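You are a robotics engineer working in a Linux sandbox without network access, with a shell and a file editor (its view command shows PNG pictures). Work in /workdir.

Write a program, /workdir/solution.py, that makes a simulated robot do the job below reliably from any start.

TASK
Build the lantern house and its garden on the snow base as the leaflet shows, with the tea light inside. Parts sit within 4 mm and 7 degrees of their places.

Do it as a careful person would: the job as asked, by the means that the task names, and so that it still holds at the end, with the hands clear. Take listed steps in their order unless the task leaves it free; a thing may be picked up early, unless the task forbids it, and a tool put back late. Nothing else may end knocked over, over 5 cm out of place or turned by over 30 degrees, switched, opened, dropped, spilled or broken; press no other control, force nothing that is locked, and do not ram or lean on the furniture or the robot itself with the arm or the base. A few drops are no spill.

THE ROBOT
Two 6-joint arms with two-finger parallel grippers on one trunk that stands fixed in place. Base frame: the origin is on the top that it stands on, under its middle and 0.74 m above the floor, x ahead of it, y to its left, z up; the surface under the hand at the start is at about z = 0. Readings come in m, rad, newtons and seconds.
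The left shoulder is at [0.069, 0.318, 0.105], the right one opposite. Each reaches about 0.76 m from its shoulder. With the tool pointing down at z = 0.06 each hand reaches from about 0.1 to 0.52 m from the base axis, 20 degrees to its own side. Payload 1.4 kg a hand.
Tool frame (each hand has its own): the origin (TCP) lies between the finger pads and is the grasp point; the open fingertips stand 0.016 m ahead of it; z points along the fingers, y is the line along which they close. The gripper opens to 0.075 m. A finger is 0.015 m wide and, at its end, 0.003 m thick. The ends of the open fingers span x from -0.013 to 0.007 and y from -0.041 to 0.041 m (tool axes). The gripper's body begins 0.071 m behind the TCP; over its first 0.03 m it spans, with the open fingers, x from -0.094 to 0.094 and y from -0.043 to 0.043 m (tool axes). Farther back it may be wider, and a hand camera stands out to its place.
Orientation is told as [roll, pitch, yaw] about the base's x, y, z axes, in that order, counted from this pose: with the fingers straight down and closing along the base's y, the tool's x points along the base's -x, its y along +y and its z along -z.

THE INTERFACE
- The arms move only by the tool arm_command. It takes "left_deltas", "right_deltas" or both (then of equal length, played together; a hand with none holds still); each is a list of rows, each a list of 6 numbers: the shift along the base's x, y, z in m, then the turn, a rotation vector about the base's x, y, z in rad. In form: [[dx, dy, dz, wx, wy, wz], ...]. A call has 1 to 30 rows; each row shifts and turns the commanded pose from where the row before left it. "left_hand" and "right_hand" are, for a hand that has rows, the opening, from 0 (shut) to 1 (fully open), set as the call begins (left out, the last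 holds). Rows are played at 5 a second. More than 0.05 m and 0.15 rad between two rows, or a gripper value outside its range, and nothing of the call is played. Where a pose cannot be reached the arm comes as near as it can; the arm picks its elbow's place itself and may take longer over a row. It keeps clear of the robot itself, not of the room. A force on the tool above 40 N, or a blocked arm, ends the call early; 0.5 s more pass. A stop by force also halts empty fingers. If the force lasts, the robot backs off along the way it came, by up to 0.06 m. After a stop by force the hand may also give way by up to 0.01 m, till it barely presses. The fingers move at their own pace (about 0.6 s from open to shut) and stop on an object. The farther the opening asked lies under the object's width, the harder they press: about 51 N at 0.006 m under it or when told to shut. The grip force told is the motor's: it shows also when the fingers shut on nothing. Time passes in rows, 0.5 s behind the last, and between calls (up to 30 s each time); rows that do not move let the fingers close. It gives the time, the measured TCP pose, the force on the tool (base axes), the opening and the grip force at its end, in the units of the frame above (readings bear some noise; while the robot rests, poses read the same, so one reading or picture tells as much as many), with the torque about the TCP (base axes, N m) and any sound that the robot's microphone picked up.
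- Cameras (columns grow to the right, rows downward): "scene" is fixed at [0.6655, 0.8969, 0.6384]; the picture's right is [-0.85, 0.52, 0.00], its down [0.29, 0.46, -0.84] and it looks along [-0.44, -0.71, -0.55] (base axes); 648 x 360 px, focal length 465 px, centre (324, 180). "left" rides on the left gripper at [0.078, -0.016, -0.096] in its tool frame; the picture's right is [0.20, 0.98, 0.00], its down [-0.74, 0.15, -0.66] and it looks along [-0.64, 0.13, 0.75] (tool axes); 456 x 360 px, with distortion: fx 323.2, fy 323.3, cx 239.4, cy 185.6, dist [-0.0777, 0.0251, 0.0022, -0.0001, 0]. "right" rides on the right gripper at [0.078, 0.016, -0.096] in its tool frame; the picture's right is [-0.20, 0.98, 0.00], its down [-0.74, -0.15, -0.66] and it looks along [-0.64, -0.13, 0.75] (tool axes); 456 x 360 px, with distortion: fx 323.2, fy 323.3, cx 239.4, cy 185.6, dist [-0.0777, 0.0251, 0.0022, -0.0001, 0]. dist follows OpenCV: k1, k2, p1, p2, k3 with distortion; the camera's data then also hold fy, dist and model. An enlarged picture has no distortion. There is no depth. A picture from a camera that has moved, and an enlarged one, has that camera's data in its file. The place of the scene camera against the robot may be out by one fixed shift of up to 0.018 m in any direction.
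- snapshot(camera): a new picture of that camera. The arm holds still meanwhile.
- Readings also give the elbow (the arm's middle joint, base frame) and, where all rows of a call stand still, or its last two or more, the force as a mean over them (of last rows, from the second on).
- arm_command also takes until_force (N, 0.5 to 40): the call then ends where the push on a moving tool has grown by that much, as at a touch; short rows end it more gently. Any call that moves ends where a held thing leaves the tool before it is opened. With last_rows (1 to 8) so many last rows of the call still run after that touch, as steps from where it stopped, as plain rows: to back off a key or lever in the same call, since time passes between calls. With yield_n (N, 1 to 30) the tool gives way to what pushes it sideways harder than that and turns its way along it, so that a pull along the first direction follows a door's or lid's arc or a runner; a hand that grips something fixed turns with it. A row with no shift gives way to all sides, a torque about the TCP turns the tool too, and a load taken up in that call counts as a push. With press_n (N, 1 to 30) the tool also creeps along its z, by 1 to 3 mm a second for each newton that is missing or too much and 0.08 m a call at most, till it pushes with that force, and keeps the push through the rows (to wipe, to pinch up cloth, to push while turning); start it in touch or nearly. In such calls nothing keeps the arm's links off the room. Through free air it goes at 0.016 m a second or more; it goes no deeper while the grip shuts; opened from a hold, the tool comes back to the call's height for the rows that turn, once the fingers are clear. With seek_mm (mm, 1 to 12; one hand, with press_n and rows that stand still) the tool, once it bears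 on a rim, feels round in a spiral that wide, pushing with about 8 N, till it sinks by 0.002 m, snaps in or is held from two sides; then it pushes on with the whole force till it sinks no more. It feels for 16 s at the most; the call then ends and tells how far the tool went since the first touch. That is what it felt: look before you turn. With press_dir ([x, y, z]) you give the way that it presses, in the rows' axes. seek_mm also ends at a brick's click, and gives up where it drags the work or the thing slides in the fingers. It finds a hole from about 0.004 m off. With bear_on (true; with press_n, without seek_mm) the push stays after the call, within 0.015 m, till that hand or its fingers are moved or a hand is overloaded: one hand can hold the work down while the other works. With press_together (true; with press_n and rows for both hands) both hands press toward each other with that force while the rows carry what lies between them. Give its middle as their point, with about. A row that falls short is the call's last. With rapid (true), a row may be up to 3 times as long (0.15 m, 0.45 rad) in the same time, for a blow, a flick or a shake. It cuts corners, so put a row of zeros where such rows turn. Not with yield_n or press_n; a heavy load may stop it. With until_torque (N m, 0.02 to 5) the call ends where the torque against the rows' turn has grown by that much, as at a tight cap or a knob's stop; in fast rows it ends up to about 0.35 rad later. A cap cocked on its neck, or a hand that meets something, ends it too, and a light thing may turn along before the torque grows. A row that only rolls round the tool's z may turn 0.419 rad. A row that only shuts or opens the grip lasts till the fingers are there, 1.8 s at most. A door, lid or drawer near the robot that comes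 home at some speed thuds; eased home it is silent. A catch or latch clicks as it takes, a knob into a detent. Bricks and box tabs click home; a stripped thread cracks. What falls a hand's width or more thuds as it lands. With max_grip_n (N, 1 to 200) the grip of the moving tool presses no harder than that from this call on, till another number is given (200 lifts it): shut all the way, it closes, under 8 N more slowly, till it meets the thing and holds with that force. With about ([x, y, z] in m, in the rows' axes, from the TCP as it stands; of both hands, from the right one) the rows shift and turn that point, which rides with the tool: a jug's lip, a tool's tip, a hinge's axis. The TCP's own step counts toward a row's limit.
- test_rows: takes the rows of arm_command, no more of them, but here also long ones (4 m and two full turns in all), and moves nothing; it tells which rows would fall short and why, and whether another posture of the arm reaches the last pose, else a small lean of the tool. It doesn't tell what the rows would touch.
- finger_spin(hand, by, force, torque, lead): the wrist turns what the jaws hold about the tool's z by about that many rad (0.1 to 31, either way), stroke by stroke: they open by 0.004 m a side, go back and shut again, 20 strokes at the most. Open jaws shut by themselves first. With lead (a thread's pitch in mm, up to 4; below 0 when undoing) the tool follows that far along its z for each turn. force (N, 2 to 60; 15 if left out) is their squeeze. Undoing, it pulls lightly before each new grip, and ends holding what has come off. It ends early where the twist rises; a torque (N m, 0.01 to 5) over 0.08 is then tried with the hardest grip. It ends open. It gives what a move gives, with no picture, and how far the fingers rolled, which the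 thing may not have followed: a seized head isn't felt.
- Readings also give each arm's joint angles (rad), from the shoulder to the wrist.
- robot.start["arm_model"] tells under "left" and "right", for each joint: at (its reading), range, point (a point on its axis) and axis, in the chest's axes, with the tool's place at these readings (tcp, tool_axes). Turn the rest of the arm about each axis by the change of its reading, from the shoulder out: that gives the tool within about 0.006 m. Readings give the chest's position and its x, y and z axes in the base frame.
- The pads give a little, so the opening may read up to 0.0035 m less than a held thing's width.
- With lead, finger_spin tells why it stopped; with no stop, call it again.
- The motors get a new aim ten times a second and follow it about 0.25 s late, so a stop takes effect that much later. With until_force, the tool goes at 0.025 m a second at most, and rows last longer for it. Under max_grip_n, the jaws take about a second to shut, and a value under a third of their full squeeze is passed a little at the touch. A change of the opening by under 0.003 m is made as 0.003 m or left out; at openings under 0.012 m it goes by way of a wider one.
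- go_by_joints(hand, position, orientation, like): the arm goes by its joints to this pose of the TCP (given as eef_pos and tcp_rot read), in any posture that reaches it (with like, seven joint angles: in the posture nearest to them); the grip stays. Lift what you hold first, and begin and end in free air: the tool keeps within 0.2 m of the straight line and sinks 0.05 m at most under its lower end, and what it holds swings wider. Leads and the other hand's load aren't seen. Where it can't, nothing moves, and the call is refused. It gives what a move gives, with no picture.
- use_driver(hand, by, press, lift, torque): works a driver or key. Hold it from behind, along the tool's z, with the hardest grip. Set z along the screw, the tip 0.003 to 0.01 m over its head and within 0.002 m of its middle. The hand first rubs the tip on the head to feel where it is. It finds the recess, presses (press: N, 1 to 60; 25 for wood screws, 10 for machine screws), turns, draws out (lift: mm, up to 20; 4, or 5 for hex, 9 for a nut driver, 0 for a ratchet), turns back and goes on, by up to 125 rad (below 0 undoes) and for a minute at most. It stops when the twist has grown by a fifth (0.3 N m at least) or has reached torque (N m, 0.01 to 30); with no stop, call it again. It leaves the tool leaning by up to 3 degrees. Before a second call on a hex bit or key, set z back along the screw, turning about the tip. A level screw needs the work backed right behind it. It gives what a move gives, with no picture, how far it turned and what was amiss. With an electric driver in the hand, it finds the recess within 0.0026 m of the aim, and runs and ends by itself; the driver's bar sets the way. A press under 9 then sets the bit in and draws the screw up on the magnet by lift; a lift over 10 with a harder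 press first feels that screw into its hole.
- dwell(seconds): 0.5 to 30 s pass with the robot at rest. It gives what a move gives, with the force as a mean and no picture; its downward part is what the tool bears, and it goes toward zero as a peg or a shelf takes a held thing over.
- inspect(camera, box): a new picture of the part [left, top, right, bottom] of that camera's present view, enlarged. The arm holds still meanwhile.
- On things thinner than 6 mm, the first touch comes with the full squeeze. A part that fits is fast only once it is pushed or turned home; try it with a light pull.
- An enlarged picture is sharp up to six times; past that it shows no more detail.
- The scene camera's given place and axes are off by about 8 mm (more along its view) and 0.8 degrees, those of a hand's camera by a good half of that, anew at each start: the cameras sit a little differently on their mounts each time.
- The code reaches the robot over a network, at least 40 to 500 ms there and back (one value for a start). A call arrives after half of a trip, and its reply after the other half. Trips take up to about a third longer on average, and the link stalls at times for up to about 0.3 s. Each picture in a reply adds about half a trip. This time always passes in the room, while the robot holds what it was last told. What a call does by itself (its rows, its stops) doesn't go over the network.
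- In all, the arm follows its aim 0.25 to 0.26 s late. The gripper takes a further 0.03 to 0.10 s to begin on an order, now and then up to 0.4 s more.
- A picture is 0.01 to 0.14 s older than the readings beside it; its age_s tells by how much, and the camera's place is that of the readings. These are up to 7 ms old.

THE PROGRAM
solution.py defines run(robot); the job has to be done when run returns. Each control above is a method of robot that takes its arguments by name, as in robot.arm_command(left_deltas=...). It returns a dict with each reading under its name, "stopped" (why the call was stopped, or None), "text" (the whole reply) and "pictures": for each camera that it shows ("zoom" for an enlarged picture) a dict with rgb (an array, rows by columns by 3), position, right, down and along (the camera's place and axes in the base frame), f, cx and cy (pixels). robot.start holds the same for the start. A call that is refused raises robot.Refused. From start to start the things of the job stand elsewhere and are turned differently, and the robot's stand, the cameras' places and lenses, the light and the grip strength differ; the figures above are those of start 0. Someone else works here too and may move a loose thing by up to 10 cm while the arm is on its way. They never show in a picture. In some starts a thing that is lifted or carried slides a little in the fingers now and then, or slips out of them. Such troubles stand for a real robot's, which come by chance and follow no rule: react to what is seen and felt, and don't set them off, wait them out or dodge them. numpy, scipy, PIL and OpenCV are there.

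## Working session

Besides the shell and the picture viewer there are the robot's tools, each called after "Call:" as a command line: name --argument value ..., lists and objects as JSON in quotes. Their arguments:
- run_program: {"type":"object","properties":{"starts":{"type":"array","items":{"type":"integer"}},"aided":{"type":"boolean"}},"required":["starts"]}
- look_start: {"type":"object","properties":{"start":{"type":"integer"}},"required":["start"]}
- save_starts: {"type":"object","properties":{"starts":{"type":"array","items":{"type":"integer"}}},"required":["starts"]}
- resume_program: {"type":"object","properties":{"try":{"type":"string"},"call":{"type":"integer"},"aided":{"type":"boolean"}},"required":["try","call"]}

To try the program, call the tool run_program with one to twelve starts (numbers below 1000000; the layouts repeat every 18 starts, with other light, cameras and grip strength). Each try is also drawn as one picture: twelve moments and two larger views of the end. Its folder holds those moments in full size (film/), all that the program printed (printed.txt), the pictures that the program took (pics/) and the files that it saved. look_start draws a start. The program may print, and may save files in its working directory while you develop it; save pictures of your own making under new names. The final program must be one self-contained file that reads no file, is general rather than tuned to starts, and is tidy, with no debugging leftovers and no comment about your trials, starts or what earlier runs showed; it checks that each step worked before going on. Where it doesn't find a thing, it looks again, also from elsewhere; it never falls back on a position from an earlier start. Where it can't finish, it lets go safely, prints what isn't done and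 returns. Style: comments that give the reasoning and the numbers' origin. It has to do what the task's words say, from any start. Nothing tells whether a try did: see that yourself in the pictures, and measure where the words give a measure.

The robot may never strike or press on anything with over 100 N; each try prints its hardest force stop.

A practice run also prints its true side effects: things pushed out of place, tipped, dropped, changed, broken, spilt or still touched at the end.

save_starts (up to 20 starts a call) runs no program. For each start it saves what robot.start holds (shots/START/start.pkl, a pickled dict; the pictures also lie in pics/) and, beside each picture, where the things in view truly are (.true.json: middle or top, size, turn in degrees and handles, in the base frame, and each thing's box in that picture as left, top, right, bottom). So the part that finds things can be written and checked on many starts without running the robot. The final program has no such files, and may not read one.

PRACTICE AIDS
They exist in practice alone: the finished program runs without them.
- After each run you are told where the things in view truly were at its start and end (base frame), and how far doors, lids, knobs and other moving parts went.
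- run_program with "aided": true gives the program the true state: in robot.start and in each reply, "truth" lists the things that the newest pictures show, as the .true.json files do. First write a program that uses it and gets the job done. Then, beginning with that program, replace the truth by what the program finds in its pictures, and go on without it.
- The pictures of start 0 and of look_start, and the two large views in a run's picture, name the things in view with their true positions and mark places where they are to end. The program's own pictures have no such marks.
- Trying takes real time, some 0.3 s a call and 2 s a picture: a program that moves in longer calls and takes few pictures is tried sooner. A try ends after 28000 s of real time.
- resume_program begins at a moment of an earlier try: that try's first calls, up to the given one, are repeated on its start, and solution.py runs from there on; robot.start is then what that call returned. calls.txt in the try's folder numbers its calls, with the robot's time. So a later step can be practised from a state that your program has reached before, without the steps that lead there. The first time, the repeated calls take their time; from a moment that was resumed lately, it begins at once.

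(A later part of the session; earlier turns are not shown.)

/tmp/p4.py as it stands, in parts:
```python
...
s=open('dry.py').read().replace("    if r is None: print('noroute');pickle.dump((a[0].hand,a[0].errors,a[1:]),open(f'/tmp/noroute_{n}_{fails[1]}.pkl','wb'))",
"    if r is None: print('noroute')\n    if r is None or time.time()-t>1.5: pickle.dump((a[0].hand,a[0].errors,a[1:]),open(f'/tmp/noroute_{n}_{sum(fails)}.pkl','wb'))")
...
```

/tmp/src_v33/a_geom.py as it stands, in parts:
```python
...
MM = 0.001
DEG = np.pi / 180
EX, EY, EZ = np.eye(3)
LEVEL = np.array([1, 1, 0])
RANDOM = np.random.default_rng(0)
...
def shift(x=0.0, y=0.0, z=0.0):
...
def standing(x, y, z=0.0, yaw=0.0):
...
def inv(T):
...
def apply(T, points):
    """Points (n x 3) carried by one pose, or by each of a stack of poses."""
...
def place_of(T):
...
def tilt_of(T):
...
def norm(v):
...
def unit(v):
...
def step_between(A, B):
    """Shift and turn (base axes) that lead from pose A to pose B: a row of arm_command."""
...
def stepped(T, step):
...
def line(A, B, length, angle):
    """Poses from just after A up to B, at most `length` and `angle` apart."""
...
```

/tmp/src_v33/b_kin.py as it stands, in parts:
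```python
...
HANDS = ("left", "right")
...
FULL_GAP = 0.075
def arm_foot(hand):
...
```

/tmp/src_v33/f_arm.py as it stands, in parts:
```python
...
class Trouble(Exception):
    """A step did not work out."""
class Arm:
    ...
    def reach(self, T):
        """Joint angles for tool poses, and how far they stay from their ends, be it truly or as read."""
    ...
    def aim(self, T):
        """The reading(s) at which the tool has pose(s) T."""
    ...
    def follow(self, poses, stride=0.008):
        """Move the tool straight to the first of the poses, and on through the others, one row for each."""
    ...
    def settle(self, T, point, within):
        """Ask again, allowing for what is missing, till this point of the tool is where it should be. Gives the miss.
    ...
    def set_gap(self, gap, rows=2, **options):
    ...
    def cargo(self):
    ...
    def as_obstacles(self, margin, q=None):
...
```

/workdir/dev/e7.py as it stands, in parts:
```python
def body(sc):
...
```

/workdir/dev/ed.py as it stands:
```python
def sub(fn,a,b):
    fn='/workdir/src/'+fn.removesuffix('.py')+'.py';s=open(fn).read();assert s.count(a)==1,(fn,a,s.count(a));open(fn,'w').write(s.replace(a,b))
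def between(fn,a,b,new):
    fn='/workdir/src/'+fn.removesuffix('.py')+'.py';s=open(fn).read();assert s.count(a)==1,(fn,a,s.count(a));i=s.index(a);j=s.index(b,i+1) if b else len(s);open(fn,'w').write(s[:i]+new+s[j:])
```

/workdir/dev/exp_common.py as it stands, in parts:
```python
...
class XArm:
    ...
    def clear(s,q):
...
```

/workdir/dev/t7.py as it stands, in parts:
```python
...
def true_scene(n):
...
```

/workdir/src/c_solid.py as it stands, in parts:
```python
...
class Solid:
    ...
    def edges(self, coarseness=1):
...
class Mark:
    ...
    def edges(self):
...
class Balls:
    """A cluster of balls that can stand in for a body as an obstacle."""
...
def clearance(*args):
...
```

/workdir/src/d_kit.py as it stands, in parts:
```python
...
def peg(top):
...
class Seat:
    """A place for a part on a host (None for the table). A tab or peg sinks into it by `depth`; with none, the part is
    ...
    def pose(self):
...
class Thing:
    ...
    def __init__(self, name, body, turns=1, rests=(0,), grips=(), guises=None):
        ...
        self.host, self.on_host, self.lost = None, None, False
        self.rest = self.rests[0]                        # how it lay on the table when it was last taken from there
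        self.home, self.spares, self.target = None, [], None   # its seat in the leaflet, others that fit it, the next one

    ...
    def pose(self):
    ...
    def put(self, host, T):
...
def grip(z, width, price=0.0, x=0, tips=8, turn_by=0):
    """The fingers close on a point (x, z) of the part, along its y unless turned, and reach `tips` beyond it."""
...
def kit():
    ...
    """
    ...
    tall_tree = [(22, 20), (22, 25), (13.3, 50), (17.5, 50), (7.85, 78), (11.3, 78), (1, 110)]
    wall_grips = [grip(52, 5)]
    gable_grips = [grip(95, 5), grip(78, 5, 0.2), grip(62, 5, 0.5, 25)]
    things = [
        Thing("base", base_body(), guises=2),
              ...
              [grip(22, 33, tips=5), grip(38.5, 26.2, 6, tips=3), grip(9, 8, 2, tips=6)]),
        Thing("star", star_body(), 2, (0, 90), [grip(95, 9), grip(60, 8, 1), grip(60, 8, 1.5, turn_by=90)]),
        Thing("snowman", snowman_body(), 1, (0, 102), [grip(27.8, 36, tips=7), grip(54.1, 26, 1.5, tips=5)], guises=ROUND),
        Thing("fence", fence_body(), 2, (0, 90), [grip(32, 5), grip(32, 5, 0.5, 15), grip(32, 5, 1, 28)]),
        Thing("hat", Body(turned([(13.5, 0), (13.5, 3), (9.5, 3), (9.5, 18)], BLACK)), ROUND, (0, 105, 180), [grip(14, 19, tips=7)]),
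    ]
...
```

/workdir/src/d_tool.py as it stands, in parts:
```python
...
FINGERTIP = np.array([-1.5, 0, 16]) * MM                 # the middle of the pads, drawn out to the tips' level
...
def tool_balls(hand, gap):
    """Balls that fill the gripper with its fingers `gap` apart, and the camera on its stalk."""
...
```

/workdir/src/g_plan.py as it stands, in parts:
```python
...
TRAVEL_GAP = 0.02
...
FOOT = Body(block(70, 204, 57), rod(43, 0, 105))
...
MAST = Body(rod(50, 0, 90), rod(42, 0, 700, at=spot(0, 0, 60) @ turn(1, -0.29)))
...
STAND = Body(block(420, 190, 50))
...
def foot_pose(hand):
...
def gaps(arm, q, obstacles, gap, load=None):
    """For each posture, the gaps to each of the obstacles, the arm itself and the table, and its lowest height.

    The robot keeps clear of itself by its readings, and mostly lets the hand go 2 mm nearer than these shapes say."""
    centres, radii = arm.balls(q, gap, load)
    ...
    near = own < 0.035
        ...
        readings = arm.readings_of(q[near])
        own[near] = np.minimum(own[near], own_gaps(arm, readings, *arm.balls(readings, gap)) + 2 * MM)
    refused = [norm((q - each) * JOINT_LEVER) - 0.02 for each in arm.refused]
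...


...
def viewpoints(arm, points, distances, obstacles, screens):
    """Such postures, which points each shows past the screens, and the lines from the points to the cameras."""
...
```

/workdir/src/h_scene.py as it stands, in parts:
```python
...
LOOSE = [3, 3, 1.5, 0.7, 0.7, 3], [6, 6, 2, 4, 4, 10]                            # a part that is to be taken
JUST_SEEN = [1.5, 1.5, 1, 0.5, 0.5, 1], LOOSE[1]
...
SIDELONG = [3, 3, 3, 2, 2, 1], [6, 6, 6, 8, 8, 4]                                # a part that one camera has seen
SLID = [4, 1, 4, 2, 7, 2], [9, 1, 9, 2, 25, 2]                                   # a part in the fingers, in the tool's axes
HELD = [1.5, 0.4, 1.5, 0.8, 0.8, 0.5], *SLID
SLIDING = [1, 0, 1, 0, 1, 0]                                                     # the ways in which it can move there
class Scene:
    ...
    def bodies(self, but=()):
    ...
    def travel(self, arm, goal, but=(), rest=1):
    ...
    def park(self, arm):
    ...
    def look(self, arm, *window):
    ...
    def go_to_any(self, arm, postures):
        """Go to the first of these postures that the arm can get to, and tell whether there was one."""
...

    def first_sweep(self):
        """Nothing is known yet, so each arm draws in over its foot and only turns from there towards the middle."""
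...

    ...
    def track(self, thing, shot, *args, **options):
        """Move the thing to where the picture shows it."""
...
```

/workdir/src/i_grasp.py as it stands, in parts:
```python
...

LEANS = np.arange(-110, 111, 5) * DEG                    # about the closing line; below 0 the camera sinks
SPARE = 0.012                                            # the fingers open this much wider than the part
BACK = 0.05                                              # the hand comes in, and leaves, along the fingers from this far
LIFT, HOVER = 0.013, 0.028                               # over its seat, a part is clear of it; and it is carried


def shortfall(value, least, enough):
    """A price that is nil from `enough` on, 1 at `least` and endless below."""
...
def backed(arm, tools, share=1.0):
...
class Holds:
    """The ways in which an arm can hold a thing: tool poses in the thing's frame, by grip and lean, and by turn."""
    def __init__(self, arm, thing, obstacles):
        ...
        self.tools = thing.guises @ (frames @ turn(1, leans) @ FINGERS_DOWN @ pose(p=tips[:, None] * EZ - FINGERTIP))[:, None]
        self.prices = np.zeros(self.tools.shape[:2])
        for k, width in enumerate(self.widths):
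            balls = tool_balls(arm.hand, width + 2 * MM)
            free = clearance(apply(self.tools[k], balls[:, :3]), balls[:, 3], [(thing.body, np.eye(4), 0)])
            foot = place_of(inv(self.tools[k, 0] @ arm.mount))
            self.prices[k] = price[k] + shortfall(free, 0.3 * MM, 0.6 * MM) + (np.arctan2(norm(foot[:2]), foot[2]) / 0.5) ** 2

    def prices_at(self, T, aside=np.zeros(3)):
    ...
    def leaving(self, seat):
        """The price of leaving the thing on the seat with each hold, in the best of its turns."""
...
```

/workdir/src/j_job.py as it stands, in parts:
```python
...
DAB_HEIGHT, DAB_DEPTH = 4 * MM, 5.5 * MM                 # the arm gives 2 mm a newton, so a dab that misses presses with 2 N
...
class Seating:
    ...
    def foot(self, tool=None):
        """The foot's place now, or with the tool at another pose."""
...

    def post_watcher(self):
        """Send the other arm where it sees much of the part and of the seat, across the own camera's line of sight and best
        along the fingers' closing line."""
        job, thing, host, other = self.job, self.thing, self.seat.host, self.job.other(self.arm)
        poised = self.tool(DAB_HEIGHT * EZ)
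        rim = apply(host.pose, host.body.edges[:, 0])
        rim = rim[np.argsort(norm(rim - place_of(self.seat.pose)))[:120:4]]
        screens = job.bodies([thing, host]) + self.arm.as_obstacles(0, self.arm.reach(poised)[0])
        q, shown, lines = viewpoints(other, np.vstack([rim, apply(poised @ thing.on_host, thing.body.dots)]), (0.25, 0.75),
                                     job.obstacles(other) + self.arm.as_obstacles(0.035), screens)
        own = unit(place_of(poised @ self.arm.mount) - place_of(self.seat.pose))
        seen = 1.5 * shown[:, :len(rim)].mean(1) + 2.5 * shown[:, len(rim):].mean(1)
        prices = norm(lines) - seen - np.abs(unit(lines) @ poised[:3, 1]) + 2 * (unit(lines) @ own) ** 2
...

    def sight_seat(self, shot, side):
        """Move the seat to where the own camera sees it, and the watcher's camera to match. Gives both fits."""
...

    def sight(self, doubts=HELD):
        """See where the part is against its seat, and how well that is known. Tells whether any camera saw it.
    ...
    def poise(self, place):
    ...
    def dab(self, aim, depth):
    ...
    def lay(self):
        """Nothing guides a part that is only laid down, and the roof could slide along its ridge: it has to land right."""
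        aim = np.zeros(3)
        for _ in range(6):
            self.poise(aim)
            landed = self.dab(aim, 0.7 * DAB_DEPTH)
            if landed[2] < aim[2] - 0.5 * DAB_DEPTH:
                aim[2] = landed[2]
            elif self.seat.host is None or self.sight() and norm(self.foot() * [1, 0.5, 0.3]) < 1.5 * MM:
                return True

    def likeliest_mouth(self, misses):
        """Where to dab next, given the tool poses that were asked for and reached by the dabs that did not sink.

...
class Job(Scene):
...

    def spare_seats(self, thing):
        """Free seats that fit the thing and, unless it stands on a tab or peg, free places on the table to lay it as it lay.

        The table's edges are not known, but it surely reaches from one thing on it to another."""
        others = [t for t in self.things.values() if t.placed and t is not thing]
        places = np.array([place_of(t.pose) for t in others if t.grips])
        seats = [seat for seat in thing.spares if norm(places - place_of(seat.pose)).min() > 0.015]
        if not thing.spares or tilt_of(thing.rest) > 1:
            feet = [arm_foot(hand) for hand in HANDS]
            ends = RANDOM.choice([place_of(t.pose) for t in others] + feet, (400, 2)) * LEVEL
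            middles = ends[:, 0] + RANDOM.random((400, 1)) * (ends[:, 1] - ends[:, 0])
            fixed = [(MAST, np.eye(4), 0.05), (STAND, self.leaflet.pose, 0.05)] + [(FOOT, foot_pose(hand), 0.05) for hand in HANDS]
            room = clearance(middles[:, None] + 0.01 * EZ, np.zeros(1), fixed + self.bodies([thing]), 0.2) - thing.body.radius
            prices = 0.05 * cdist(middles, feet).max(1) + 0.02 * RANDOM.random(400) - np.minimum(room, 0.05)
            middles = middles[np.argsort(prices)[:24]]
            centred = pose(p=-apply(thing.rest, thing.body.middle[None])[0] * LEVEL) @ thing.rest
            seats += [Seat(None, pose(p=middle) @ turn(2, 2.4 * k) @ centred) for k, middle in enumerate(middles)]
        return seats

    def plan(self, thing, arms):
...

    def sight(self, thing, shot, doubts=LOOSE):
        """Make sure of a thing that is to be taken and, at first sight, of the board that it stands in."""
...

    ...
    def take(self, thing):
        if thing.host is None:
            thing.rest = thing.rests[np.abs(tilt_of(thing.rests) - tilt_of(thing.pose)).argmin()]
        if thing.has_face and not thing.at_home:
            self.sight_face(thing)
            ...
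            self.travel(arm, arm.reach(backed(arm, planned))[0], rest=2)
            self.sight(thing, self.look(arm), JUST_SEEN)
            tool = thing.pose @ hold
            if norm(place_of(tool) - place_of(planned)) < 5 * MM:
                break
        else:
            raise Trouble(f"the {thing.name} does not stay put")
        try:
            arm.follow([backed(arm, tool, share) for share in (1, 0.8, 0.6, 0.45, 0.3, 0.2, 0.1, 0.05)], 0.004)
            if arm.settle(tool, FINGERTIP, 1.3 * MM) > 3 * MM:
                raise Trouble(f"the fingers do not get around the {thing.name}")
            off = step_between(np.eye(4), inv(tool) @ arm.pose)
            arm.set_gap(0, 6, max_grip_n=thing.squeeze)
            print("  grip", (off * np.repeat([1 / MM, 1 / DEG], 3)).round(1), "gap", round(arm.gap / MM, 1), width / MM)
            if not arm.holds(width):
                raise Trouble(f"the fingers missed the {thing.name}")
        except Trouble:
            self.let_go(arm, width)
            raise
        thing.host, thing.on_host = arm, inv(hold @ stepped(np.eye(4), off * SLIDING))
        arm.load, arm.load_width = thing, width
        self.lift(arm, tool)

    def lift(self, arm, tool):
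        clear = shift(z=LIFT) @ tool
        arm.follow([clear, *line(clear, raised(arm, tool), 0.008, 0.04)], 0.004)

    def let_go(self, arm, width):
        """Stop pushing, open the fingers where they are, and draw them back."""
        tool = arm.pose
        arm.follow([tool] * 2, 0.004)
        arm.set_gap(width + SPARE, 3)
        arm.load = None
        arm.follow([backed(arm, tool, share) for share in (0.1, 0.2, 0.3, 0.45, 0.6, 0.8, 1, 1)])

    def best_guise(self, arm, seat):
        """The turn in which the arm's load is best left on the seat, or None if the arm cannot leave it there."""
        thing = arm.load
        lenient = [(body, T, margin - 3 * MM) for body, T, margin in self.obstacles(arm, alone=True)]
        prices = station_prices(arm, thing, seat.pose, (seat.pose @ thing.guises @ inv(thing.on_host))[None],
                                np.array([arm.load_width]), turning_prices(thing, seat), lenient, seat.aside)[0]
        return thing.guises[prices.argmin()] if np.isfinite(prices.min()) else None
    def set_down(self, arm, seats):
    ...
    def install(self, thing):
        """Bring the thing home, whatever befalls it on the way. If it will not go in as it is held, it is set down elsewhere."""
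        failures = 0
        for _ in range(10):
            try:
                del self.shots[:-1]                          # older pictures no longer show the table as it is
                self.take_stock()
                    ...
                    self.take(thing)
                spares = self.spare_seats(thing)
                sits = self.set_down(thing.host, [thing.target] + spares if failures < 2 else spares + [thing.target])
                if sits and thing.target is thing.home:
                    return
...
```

```bash
cd /workdir; cp -r src /tmp/src_035; cd dev; cat > /tmp/p1.py <<'E'
from ed import *
sub('i_grasp','''LEANS = np.arange(-110, 111, 5) * DEG                    # about the closing line; below 0 the camera sinks
''','''LEANS = np.r_[-170:-60:10, -60:60:5, 60:181:10] * DEG     # about the closing line; below 0 the camera sinks
''')
sub('i_grasp','''        self.prices = np.zeros(self.tools.shape[:2])
''','''        self.prices = np.zeros(self.tools.shape[:2])
        self.aside = np.abs(leans[:, None]) > 65 * DEG   # these leave the top of the thing to the other hand
''')
sub('i_grasp','''            self.prices[k] = price[k] + shortfall(free, 0.3 * MM, 0.6 * MM) + (np.arctan2(norm(foot[:2]), foot[2]) / 0.5) ** 2
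''','''            self.prices[k] = price[k] + shortfall(free, 0.3 * MM, 0.6 * MM) + (np.arctan2(norm(foot[:2]), foot[2]) / 0.5) ** 2
''')
open('/workdir/src/i_grasp.py','a').write('''

def meeting(giver, holds, prices, obstacles):
    """The other arm's cheapest hold on the giver's load, its width, and the giver's joint angles at which to take it."""
    thing, taker = giver.load, holds.arm
    gripper = np.vstack([tool_balls(giver.hand, giver.load_width + more) for more in (0, SPARE)])
    gripper = [(Balls(gripper[:, :3], gripper[:, 3]), inv(thing.on_host), 0)]
    options = []
    for k in zip(*np.unravel_index(np.argsort(prices, None)[:min(400, np.isfinite(prices).sum())], prices.shape)):
        hold, width = holds.tools[k], holds.widths[k[0]]
        balls = tool_balls(taker.hand, width + SPARE)
        free = clearance(apply(hold @ shift(z=np.linspace(0, -BACK, 4)), balls[:, :3]), balls[:, 3], gripper).min()
        options.append((prices[k] + 6 * shortfall(free, 3 * MM, 0.02), hold, width, free, k))
    for price, hold, width, free, k in sorted(options, key=lambda option: option[0])[:40:4]:
        T = pose(Rotation.random(20000, RANDOM).as_matrix(), RANDOM.uniform(*MEETING_ROOM, (20000, 3)))
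        (giving, room), (taking, other_room) = giver.reach(T @ inv(thing.on_host)), taker.reach(T @ hold)
        rooms = [room, other_room, giver.reach(T @ inv(thing.on_host) @ shift(z=-BACK))[1], taker.reach(T @ hold @ shift(z=-BACK))[1]]
        totals = price + 3 * shortfall(np.min(rooms, 0), 0.1, 0.4) + (np.pi - tilt_of(T @ hold)) ** 2 + 5 * T[:, 2, 3]
        for n in np.argsort(totals)[:min(40, np.isfinite(totals).sum())]:
            sides = (giver, giving[n], taker, taking[n]), (taker, taking[n], giver, giving[n])
            if all(gaps(arm, q[None], obstacles[arm] + other.as_obstacles(0.01, other_q)[:1], FULL_GAP, arm.cargo())[0].min() > TRAVEL_GAP
                   for arm, q, other, other_q in sides):
                print("  meet", taker.hand, round(price, 1), k[0] // len(LEANS), round(LEANS[k[0] % len(LEANS)] / DEG), "free", round(free / MM), place_of(T[n]).round(2), round(totals[n] - price, 1))
                return hold, width, giving[n]
    raise Trouble(f"the {thing.name} cannot be handed over as it is held")
''')
sub('i_grasp','''LIFT, HOVER = 0.013, 0.028                               # over its seat, a part is clear of it; and it is carried
''','''LIFT, HOVER = 0.013, 0.028                               # over its seat, a part is clear of it; and it is carried
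MEETING_ROOM = [0.15, -0.25, 0.17], [0.5, 0.25, 0.35]    # the corners of the space in which a part changes hands
''')
sub('g_plan','''    The robot keeps clear of itself by its readings, and mostly lets the hand go 2 mm nearer than these shapes say."""''',
'''    The robot keeps clear of itself by its readings. Mostly it lets the hand go 2 mm nearer than these shapes say, but at
    the fingertips it may want up to 10 mm more; so the margin grows with each posture that it has refused."""''')
sub('g_plan','''*arm.balls(readings, gap)) + 2 * MM)''','''*arm.balls(readings, gap)) + (2 - 4 * len(arm.refused[:3])) * MM)''')
between('j_job','''    def post_watcher(self):''','''    def sight_seat''','''    def post_watcher(self):
        """Send the other arm where it sees much of the part and of the seat."""
        job, thing, host, other = self.job, self.thing, self.seat.host, self.job.other(self.arm)
        poised = self.tool(DAB_HEIGHT * EZ)
        rim = apply(host.pose, host.body.edges[:, 0])
        rim = rim[np.argsort(norm(rim - place_of(self.seat.pose)))[:120:4]]
        screens = job.bodies([thing, host]) + self.arm.as_obstacles(0, self.arm.reach(poised)[0])
        points, worth = np.vstack([rim, apply(poised @ thing.on_host, thing.body.dots)]), np.r_[[0.05] * len(rim), [0.06] * len(thing.body.dots)]
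        if job.watch(other, points, worth, poised, self.arm.mount, screens):
            self.watcher = other

''')
sub('h_scene','''    def first_sweep(self):''','''    def watch(self, arm, points, worth, tool, mount, screens):
        """Send an arm where it sees these points, each of its own worth, across the line of sight of the camera on this
        tool and best along that tool's closing line. Tells whether it got there."""
        q, shown, lines = viewpoints(arm, points, (0.2, 0.75), self.obstacles(arm) + self.other(arm).as_obstacles(0.035), screens)
        own = unit(place_of(tool @ mount) - points.mean(0))
        prices = norm(lines) - shown @ worth - np.abs(unit(lines) @ tool[:3, 1]) + 2 * (unit(lines) @ own) ** 2
        if not len(q): print("  nowatch", arm.hand)
        else: k = prices.argmin();print("  watch", len(q), shown[k, :30].mean().round(2), shown[k, 30:].mean().round(2), norm(lines[k]).round(2), (unit(lines[k]) @ tool[:3, :3]).round(2), (unit(lines[k]) @ own).round(2))
        return self.go_to_any(arm, q[np.argsort(prices)])

    def first_sweep(self):''')
sub('h_scene','''(0.2, 0.75), self.obstacles(arm) +''','''(0.25, 0.75), self.obstacles(arm) +''')
sub('j_job','''        aim = np.zeros(3)
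        for _ in range(6):
            self.poise(aim)
            landed = self.dab(aim, 0.7 * DAB_DEPTH)
            if landed[2] < aim[2] - 0.5 * DAB_DEPTH:
                aim[2] = landed[2]
            elif self.seat.host is None or self.sight() and norm(self.foot() * [1, 0.5, 0.3]) < 1.5 * MM:
                return True
''','''        aim = np.zeros(3)
        for _ in range(6):
            self.poise(aim)
            landed = self.dab(aim, 0.7 * DAB_DEPTH)
            if self.seat.host is None:                       # any place on the table will do
                return True
            if landed[2] < aim[2] - 0.5 * DAB_DEPTH:
                aim[2] = landed[2]
            elif self.sight() and norm(self.foot() * [1, 0.5, 0.3]) < 1.5 * MM:
                return True
''')
between('j_job','''            middles = ends[:, 0] +''','''    def sight(self, thing, shot, doubts=LOOSE)''','''            x, y, _ = (ends[:, 0] + RANDOM.random((400, 1)) * (ends[:, 1] - ends[:, 0])).T
            poses = standing(x, y, 0, 2.4 * np.arange(400)) @ pose(p=-apply(thing.rest, thing.body.middle[None])[0] * LEVEL) @ thing.rest
            fixed = [(MAST, np.eye(4), 0.05), (STAND, self.leaflet.pose, 0.05)] + [(FOOT, foot_pose(hand), 0.05) for hand in HANDS]
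            room = clearance(apply(poses, thing.body.dots), np.zeros(len(thing.body.dots)), fixed + self.bodies([thing]), 0.07)
            prices = 0.05 * cdist(place_of(poses), feet).max(1) + 0.02 * RANDOM.random(400) - room
            seats += [Seat(None, poses[k]) for k in np.argsort(prices) if room[k] > 0.025][:24]
        return seats

    def plan(self, thing, arms):
        """The cheapest arm and hold (tool pose in the thing, width) that serve both to take the thing and to seat it.

        Where that is dear, a spare seat may become the thing's target: from there either arm can take it anew. A thing
        that has fallen over is taken from the side and has no target, as it is to change hands."""
        holds = {arm: Holds(arm, thing, self.obstacles(arm, [thing], alone=True)) for arm in self.arms}
        taking = {arm: holds[arm].prices_at(thing.pose) for arm in arms}
        if tilt_of(thing.rest) > 1:
            homing = {arm: holds[arm].leaving(thing.home).min() for arm in self.arms}
            options = [(np.where(holds[arm].aside, taking[arm], np.inf) + min(homing[self.other(arm)], RELAY + homing[arm]), arm, None)
                       for arm in arms]
        else:
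            options = [(taking[arm] + holds[arm].leaving(thing.home), arm, thing.home) for arm in arms]
            if min(prices.min() for prices, _, _ in options) > 2 * RELAY:
                for seat in self.spare_seats(thing):
                    onward = min((each.leaving(seat) + each.leaving(thing.home)).min() for each in holds.values())
                    options += [(taking[arm] + holds[arm].leaving(seat) + RELAY + onward, arm, seat) for arm in arms]
        prices, arm, thing.target = min(options, key=lambda option: option[0].min())
        if not np.isfinite(prices.min()):
            raise Trouble(f"no hold on the {thing.name}")
        k = np.unravel_index(prices.argmin(), prices.shape)
        print("  plan", arm.hand, round(prices[k], 1), k[0] // len(LEANS), round(LEANS[k[0] % len(LEANS)] / DEG), "RELAY" * (thing.target is not thing.home))
        return arm, holds[arm].tools[k], holds[arm].widths[k[0]]

''')
between('j_job','''            self.sight(thing, self.look(arm), JUST_SEEN)
            tool = thing.pose @ hold''','''    def lift(self''','''            self.sight(thing, self.look(arm), JUST_SEEN)
            if norm(place_of(thing.pose @ hold) - place_of(planned)) < 5 * MM:
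                return self.lift(arm, self.grasp(arm, thing, hold, width))
        raise Trouble(f"the {thing.name} does not stay put")

    def grasp(self, arm, thing, hold, width):
        """Come in along the fingers and shut them. Gives the tool's pose."""
        tool = thing.pose @ hold
        try:
            arm.follow([backed(arm, tool, share) for share in (1, 0.8, 0.6, 0.45, 0.3, 0.2, 0.1, 0.05)], 0.004)
            if arm.settle(tool, FINGERTIP, 1.3 * MM) > 3 * MM:
                raise Trouble(f"the fingers do not get around the {thing.name}")
            off = step_between(np.eye(4), inv(tool) @ arm.pose)
            arm.set_gap(0, 6, max_grip_n=thing.squeeze)
            print("  grip", (off * np.repeat([1 / MM, 1 / DEG], 3)).round(1), "gap", round(arm.gap / MM, 1), width / MM)
            if not arm.holds(width):
                raise Trouble(f"the fingers missed the {thing.name}")
        except Trouble:
            self.let_go(arm, width)
            raise
        thing.host, thing.on_host = arm, inv(hold @ stepped(np.eye(4), off * SLIDING))
        arm.load, arm.load_width = thing, width
        return tool

    def hand_over(self, giver):
        """Pass the load to the other hand, in a hold that can seat it or else in one from which it can be passed back.

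        The two arms do not quite agree on where they are, so the taker looks at the part from two sides first."""
        thing, taker = giver.load, self.other(giver)
        obstacles = {arm: self.obstacles(arm, [thing], alone=True) for arm in self.arms}
        holds = Holds(taker, thing, obstacles[taker])
        homing = np.isfinite(holds.leaving(thing.home).min())
        self.park(taker)
        self.track(thing, self.look(giver), HELD, giver.pose)
        hold, width, q = meeting(giver, holds, holds.leaving(thing.home) if homing else np.where(holds.aside, holds.prices, np.inf), obstacles)
        self.travel(giver, q, rest=2)
        self.track(thing, self.look(giver), HELD, giver.pose)
        held, dots = thing.on_host, apply(thing.pose, thing.body.dots)
        try:
            taker.set_gap(width + SPARE, 1)
            self.watch(taker, dots, np.full(len(dots), 0.1), thing.pose @ hold, taker.mount, giver.as_obstacles(0))
            self.track(thing, self.look(taker, dots.mean(0), 0.05 + thing.body.radius), OFFERED)
            self.travel(taker, taker.reach(backed(taker, thing.pose @ hold))[0], rest=2)
            if not self.track(thing, self.look(taker), (LOOSE[0], OFFERED[1]), least=0.3):
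                raise Trouble(f"the {thing.name} is not where it is held out")
            self.grasp(taker, thing, hold, width)
        except Trouble:
            thing.on_host = held
            raise
        thing.target = thing.home if homing else None
        self.let_go(giver, giver.load_width)

''')
sub('h_scene','''SLID = [4, 1''','''OFFERED = [5, 5, 5, 1.5, 1.5, 1.5], [12, 12, 12, 4, 4, 4]                        # a part in the other hand
SLID = [4, 1''')
between('j_job','''                spares = self.spare_seats(thing)
''','''                if sits and''','''                while thing.target is None and failures < 3:
                    self.hand_over(thing.host)
                spares, target = self.spare_seats(thing), [thing.target] * bool(thing.target)
                sits = self.set_down(thing.host, target + spares if failures < 2 else spares + target)
''')
sub('j_job','''        failures = 0
        for _ in range(10):''','''        failures = 0
        for arm in self.arms:
            arm.refused.clear()
        for _ in range(10):''')
E
python /tmp/p1.py; cat t7.py | head -60
```

```text
from off import *
def true_scene(n):
    sc,P=rebuild(n);K=sc.things
    for k,(c,yaw,tilt) in P.items():
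        t=K[k]
        if k in('base','leaflet'):continue
        if k=='roof':yaw+=np.pi/2
        T=standing(c[0],c[1],0,yaw)
        if tilt>45: T=T@turn(2,np.pi/2)@t.rests[1];T=pose(p=(c-apply(T,(t.body.middle*[0,0,1])[None])[0])*[1,1,0])@T
        t.host=None;t.pose=T@shift(z=0.0065*(k in SLOTS or k=='star'))
    if not K['rack'].found:K['rack'].pose=K['right wall'].pose@spot(0,5,-6.5)
    return sc
if __name__=='__main__':
  for n in [int(x) for x in sys.argv[1:]] or range(18):
    sc=true_scene(n);sc.__class__=Job;out=[];t0=time.time();import io,contextlib
    for t in sc.things.values():
        if not t.grips:continue
        t.rest=t.rests[np.abs(tilt_of(t.rests)-tilt_of(t.pose)).argmin()]
        f=io.StringIO()
        with contextlib.redirect_stdout(f):
            try: sc.plan(t,sc.arms)
            except Trouble: print('plan NONE 99')
        w=f.getvalue().split()
        if float(w[2])>4.5: out.append(t.name+':'+' '.join(w[1:])+(' table' if t.target.host is None else '')+';')
        t.put(t.home.host,t.home.pose)
    print(n,*out,round(time.time()-t0))Traceback (most recent call last):
  File "/tmp/p1.py", line 1, in <module>
    from ed import *
ModuleNotFoundError: No module named 'ed'
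```

```bash
cd /workdir/dev; export PYTHONPATH=/workdir/dev OMP_NUM_THREADS=1; python /tmp/p1.py; cat > /tmp/p2.py <<'E'
from ed import *
between('j_job','''    def spare_seats(self, thing):''','''    def plan(self''','''    def spare_seats(self, thing):
        """Free seats that fit the thing, then free places on the table. There it is not stood on a tab or peg.

        The table's edges are not known, but it surely reaches from one thing on it to another."""
        others = [t for t in self.things.values() if t.placed and t is not thing]
        places = np.array([place_of(t.pose) for t in others if t.grips])
        seats = [seat for seat in thing.spares if norm(places - place_of(seat.pose)).min() > 0.015]
        feet = [arm_foot(hand) for hand in HANDS]
        fixed = [(MAST, np.eye(4), 0.05), (STAND, self.leaflet.pose, 0.05)] + [(FOOT, foot_pose(hand), 0.05) for hand in HANDS]
        for rest in thing.rests[bool(thing.spares):]:
            ends = RANDOM.choice([place_of(t.pose) for t in others] + feet, (400, 2))
            x, y, _ = (ends[:, 0] + RANDOM.random((400, 1)) * (ends[:, 1] - ends[:, 0])).T
            poses = standing(x, y, 0, 2.4 * np.arange(400)) @ pose(p=-apply(rest, thing.body.middle[None])[0] * LEVEL) @ rest
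            room = clearance(apply(poses, thing.body.dots), np.zeros(len(thing.body.dots)), fixed + self.bodies([thing]), 0.07)
            prices = 0.05 * cdist(place_of(poses), feet).max(1) + 0.02 * RANDOM.random(400) - room
            seats += [Seat(None, poses[k]) for k in np.argsort(prices) if room[k] > 0.025][:24]
        return seats

''')
sub('j_job','''        if tilt_of(thing.rest) > 1:
            homing''','''        if tilt_of(thing.pose) > 1:
            homing''')
sub('j_job','''                for seat in self.spare_seats(thing):
                    onward''','''                for seat in (seat for seat in self.spare_seats(thing) if tilt_of(seat.pose) < 1):
                    onward''')
sub('j_job','''        if thing.host is None:
            thing.rest = thing.rests[np.abs(tilt_of(thing.rests) - tilt_of(thing.pose)).argmin()]
''','')
sub('d_kit','''        self.rest = self.rests[0]                        # how it lay on the table when it was last taken from there
''','')
# grips for fallen things
sub('d_kit','''    wall_grips = [grip(52, 5)]
    gable_grips = [grip(95, 5), grip(78, 5, 0.2), grip(62, 5, 0.5, 25)]
''','''    tab_grip = grip(2, 49.8, 2, tips=2, turn_by=90)        # for a plate that lies flat
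    wall_grips = [grip(52, 5), tab_grip]
    gable_grips = [grip(95, 5), grip(78, 5, 0.2), grip(62, 5, 0.5, 25), tab_grip]
''')
sub('d_kit','''grip(32, 5, 1, 28)]''','''grip(32, 5, 1, 28), tab_grip]''')
sub('d_kit','''grip(60, 8, 1.5, turn_by=90)]''','''grip(45, 8, 1.5, tips=3.5, turn_by=90)]''')
E
python /tmp/p2.py
cat > x17.py <<'E'
# lying things: plan + meeting offline
from t7 import *
n=int(sys.argv[1]);names=sys.argv[2:]
for name in names:
  for r in range(1,3):
    for trial in range(3):
        sc=true_scene(n);sc.__class__=Job;t=sc.things[name]
        if r>=len(t.rests): continue
        sc.leaflet=sc.things['leaflet']
        for u in sc.things.values():
            if u is t: break
            if u.grips: u.put(u.home.host,u.home.pose)
        seats=[s for s in sc.spare_seats(t) if s.host is None and abs(tilt_of(s.pose)-tilt_of(t.rests[r]))<0.01]
        t.put(None,seats[3*trial].pose);t0=time.time();print(name,r,place_of(t.pose).round(2),end='')
        try:
            arm,hold,width=sc.plan(t,sc.arms)
            while True:
                t.host,t.on_host=arm,inv(hold);arm.load,arm.load_width=t,width
                taker=sc.other(arm);obstacles={a:sc.obstacles(a,[t],alone=True) for a in sc.arms};H=Holds(taker,t,obstacles[taker]);homing=np.isfinite(H.leaving(t.home).min())
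                hold,width,q=meeting(arm,H,H.leaving(t.home) if homing else np.where(H.aside,H.prices,np.inf),obstacles)
                arm.load=None;arm=taker
                if homing: break
        except Trouble as e: print('  ',e)
        print('    s',round(time.time()-t0))
E
python x17.py 5 'small tree' snowman 'tall tree' 2>&1 | grep -v '^    s' | cut -c1-150
```

```text
Traceback (most recent call last):
  File "/workdir/dev/x17.py", line 2, in <module>
    from t7 import *
  File "/workdir/dev/t7.py", line 1, in <module>
    from off import *
  File "/workdir/dev/off.py", line 2, in <module>
    from lib import *
  File "/workdir/dev/lib.py", line 2, in <module>
    for _f in sorted(glob.glob('/workdir/src/*.py')): exec(compile(open(_f).read(),_f,'exec'))
                                                      ~~~~^^^^^^^^^^^^^^^^^^^^^^^^^^^^^^^^^^^^
  File "/workdir/src/a_geom.py", line 4, in <module>
    import cv2
ModuleNotFoundError: No module named 'cv2'
```

```bash
cd /workdir/dev; export OMP_NUM_THREADS=1; python x17.py 5 'small tree' snowman 'tall tree' 2>&1 | cut -c1-150 | tr '\n' ' ' | sed 's/ s [0-9]* /&\n/g' | tr -s ' '
```

```text
small tree 1 [0.47 0.14 0.02] plan left 2.2 0 90 RELAY meet right 5.9 0 -20 free 7 [0.42 0.07 0.2 ] 3.2 s 3 
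small tree 1 [0.29 0.36 0.02] plan left 1.8 0 100 RELAY meet right 5.0 0 -20 free 8 [ 0.36 -0.02 0.19] 2.8 s 3 
Traceback (most recent call last): File "/workdir/dev/x17.py", line 14, in <module> t.put(None,seats[3*trial].pose);t0=time.time();print(name,r,place_of(t.pose).round(2),end='') ~~~~~^^^^^^^^^ IndexError: list index out of range 
```

```bash
cd /workdir/dev; export OMP_NUM_THREADS=1; python - <<'E'
from ed import *
between('j_job','''        fixed = [(MAST, np.eye(4), 0.05)''','''        return seats''','''        fixed = [(MAST, np.eye(4), 0.03), (STAND, self.leaflet.pose, 0.03)] + [(FOOT, foot_pose(hand), 0.03) for hand in HANDS]
        for rest in thing.rests[bool(thing.spares):]:
            ends, (share, yaw, luck) = RANDOM.choice([place_of(t.pose) for t in others] + feet, (2, 1000)), RANDOM.random((3, 1000))
            x, y, _ = (ends[0] + share[:, None] * (ends[1] - ends[0])).T
            poses = standing(x, y, 0, 2 * np.pi * yaw) @ pose(p=-apply(rest, thing.body.middle[None])[0] * LEVEL) @ rest
            room = clearance(apply(poses, thing.body.dots), np.zeros(len(thing.body.dots)), fixed + self.bodies([thing]), 0.07)
            prices = 0.05 * cdist(place_of(poses), feet).max(1) + 0.02 * luck - room
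            seats += [Seat(None, poses[k]) for k in np.argsort(prices) if room[k] > 0.02][:24]
''')
E
sed -i 's/seats\[3\*trial\]/seats[3*trial%len(seats)]/; s/print(name,r,/print(name,r,len(seats),/' x17.py
f(){ python x17.py "$@" 2>&1 | cut -c1-150 | tr '\n' ' ' | sed 's/ s [0-9]* /&\n/g' | tr -s ' '; }; (f 5 'small tree' snowman 'tall tree' chimney hat star > /tmp/a.txt &  f 1 'tea light' 'left wall' 'red gable' roof fence snowman > /tmp/b.txt; wait); cat /tmp/a.txt /tmp/b.txt
```

```text
small tree 1 24 [0.22 0.44 0.02] plan left 1.8 0 100 RELAY meet right 5.0 0 -20 free 8 [ 0.43 -0.01 0.18] 3.5 s 3 
small tree 1 24 [0.38 0.05 0.02] plan right 1.2 0 90 RELAY meet left 5.5 0 -20 free 7 [ 0.41 -0.05 0.19] 3.6 s 3 
small tree 1 24 [ 0.17 -0.26 0.02] plan right 1.7 0 -80 RELAY the small tree cannot be handed over as it is held s 4 
snowman 1 24 [0.23 0.38 0.03] plan left 0.9 0 100 RELAY meet right 3.1 1 -20 free 16 [ 0.18 -0.01 0.19] 3.4 s 2 
snowman 1 24 [0.25 0.47 0.03] plan left 0.9 0 100 RELAY meet right 3.7 1 15 free 15 [ 0.36 -0.04 0.2 ] 3.5 s 2 
snowman 1 24 [0.28 0.02 0.03] plan right 0.4 0 100 RELAY meet left 2.4 1 0 free 17 [ 0.38 -0.05 0.23] 3.4 s 2 
tall tree 1 23 [ 0.32 -0.02 0.03] plan right 1.4 0 -110 RELAY meet left 6.1 1 0 free 16 [0.24 0.02 0.17] 1.6 s 3 
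tall tree 1 19 [0.19 0.32 0.03] plan left 7.2 0 -90 RELAY meet right 1.3 0 160 free 12 [0.47 0.17 0.2 ] 2.6 meet left 0.9 0 15 free 21 [ 0.29 -0.05 0.31] 4.1 s 3 
tall tree 1 14 [ 0.21 -0.3 0.03] plan right 0.9 0 100 RELAY meet left 4.7 0 15 free 6 [ 0.41 -0.01 0.17] 3.0 s 3 
chimney 1 24 [0.26 0.35 0.01] plan left 6.5 0 -90 RELAY the chimney cannot be handed over as it is held s 2 
chimney 1 24 [0.3 0.44 0.01] plan left 6.0 0 90 RELAY the chimney cannot be handed over as it is held s 2 
chimney 1 24 [0.13 0.08 0.01] plan right 5.5 0 -90 RELAY the chimney cannot be handed over as it is held s 2 
chimney 2 24 [0.38 0.03 0.04] no hold on the chimney s 1 
chimney 2 24 [ 0.32 -0.02 0.04] no hold on the chimney s 1 
chimney 2 24 [0.12 0.09 0.04] no hold on the chimney s 1 
hat 1 24 [0.22 0.36 0.01] plan left 4.0 0 -100 RELAY the hat cannot be handed over as it is held s 2 
hat 1 24 [0.28 0.37 0.01] plan left 4.2 0 -110 RELAY the hat cannot be handed over as it is held s 2 
hat 1 24 [0.43 0.09 0.01] no hold on the hat s 1 
hat 2 24 [0.43 0.09 0.02] no hold on the hat s 1 
hat 2 24 [0.39 0.06 0.02] no hold on the hat s 1 
hat 2 24 [0.3 0.37 0.02] no hold on the hat s 1 
star 1 15 [0.19 0.36 0. ] no hold on the star s 0 
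star 1 24 [0.23 0.01 0. ] no hold on the star s 0 
star 1 24 [0.45 0.14 0. ] no hold on the star s 0 
tea light 1 24 [ 0.44 -0.07 0.02] plan left 3.9 0 90 RELAY meet right 6.7 0 -15 free 8 [ 0.38 -0.07 0.26] 3.1 s 1 
tea light 1 24 [0.22 0.21 0.02] plan left 2.5 0 90 RELAY meet right 6.7 0 -15 free 8 [0.21 0.04 0.27] 3.8 s 1 
tea light 1 24 [ 0.15 -0.07 0.02] plan left 3.1 0 90 RELAY meet right 6.7 0 -15 free 8 [0.24 0.01 0.18] 2.3 s 1 
left wall 1 7 [0.18 0.19 0. ] no hold on the left wall s 0 
left wall 1 10 [ 0.47 -0. 0. ] no hold on the left wall s 0 
left wall 1 16 [ 0.43 -0.12 0. ] no hold on the left wall s 0 
red gable 1 2 [0.24 0.23 0. ] no hold on the red gable s 0 
red gable 1 2 [ 0.15 -0.43 0. ] no hold on the red gable s 0 
red gable 1 6 [ 0.21 -0.47 0. ] no hold on the red gable s 0 
Traceback (most recent call last): File "/workdir/dev/x17.py", line 14, in <module> t.put(None,seats[3*trial%len(seats)].pose);t0=time.time();print(name,r,len(seats),place_of(t.pose).round(2),end='') ~~~~~~~^~~~~~~~~~~ ZeroDivisionError: integer modulo by zero 
```

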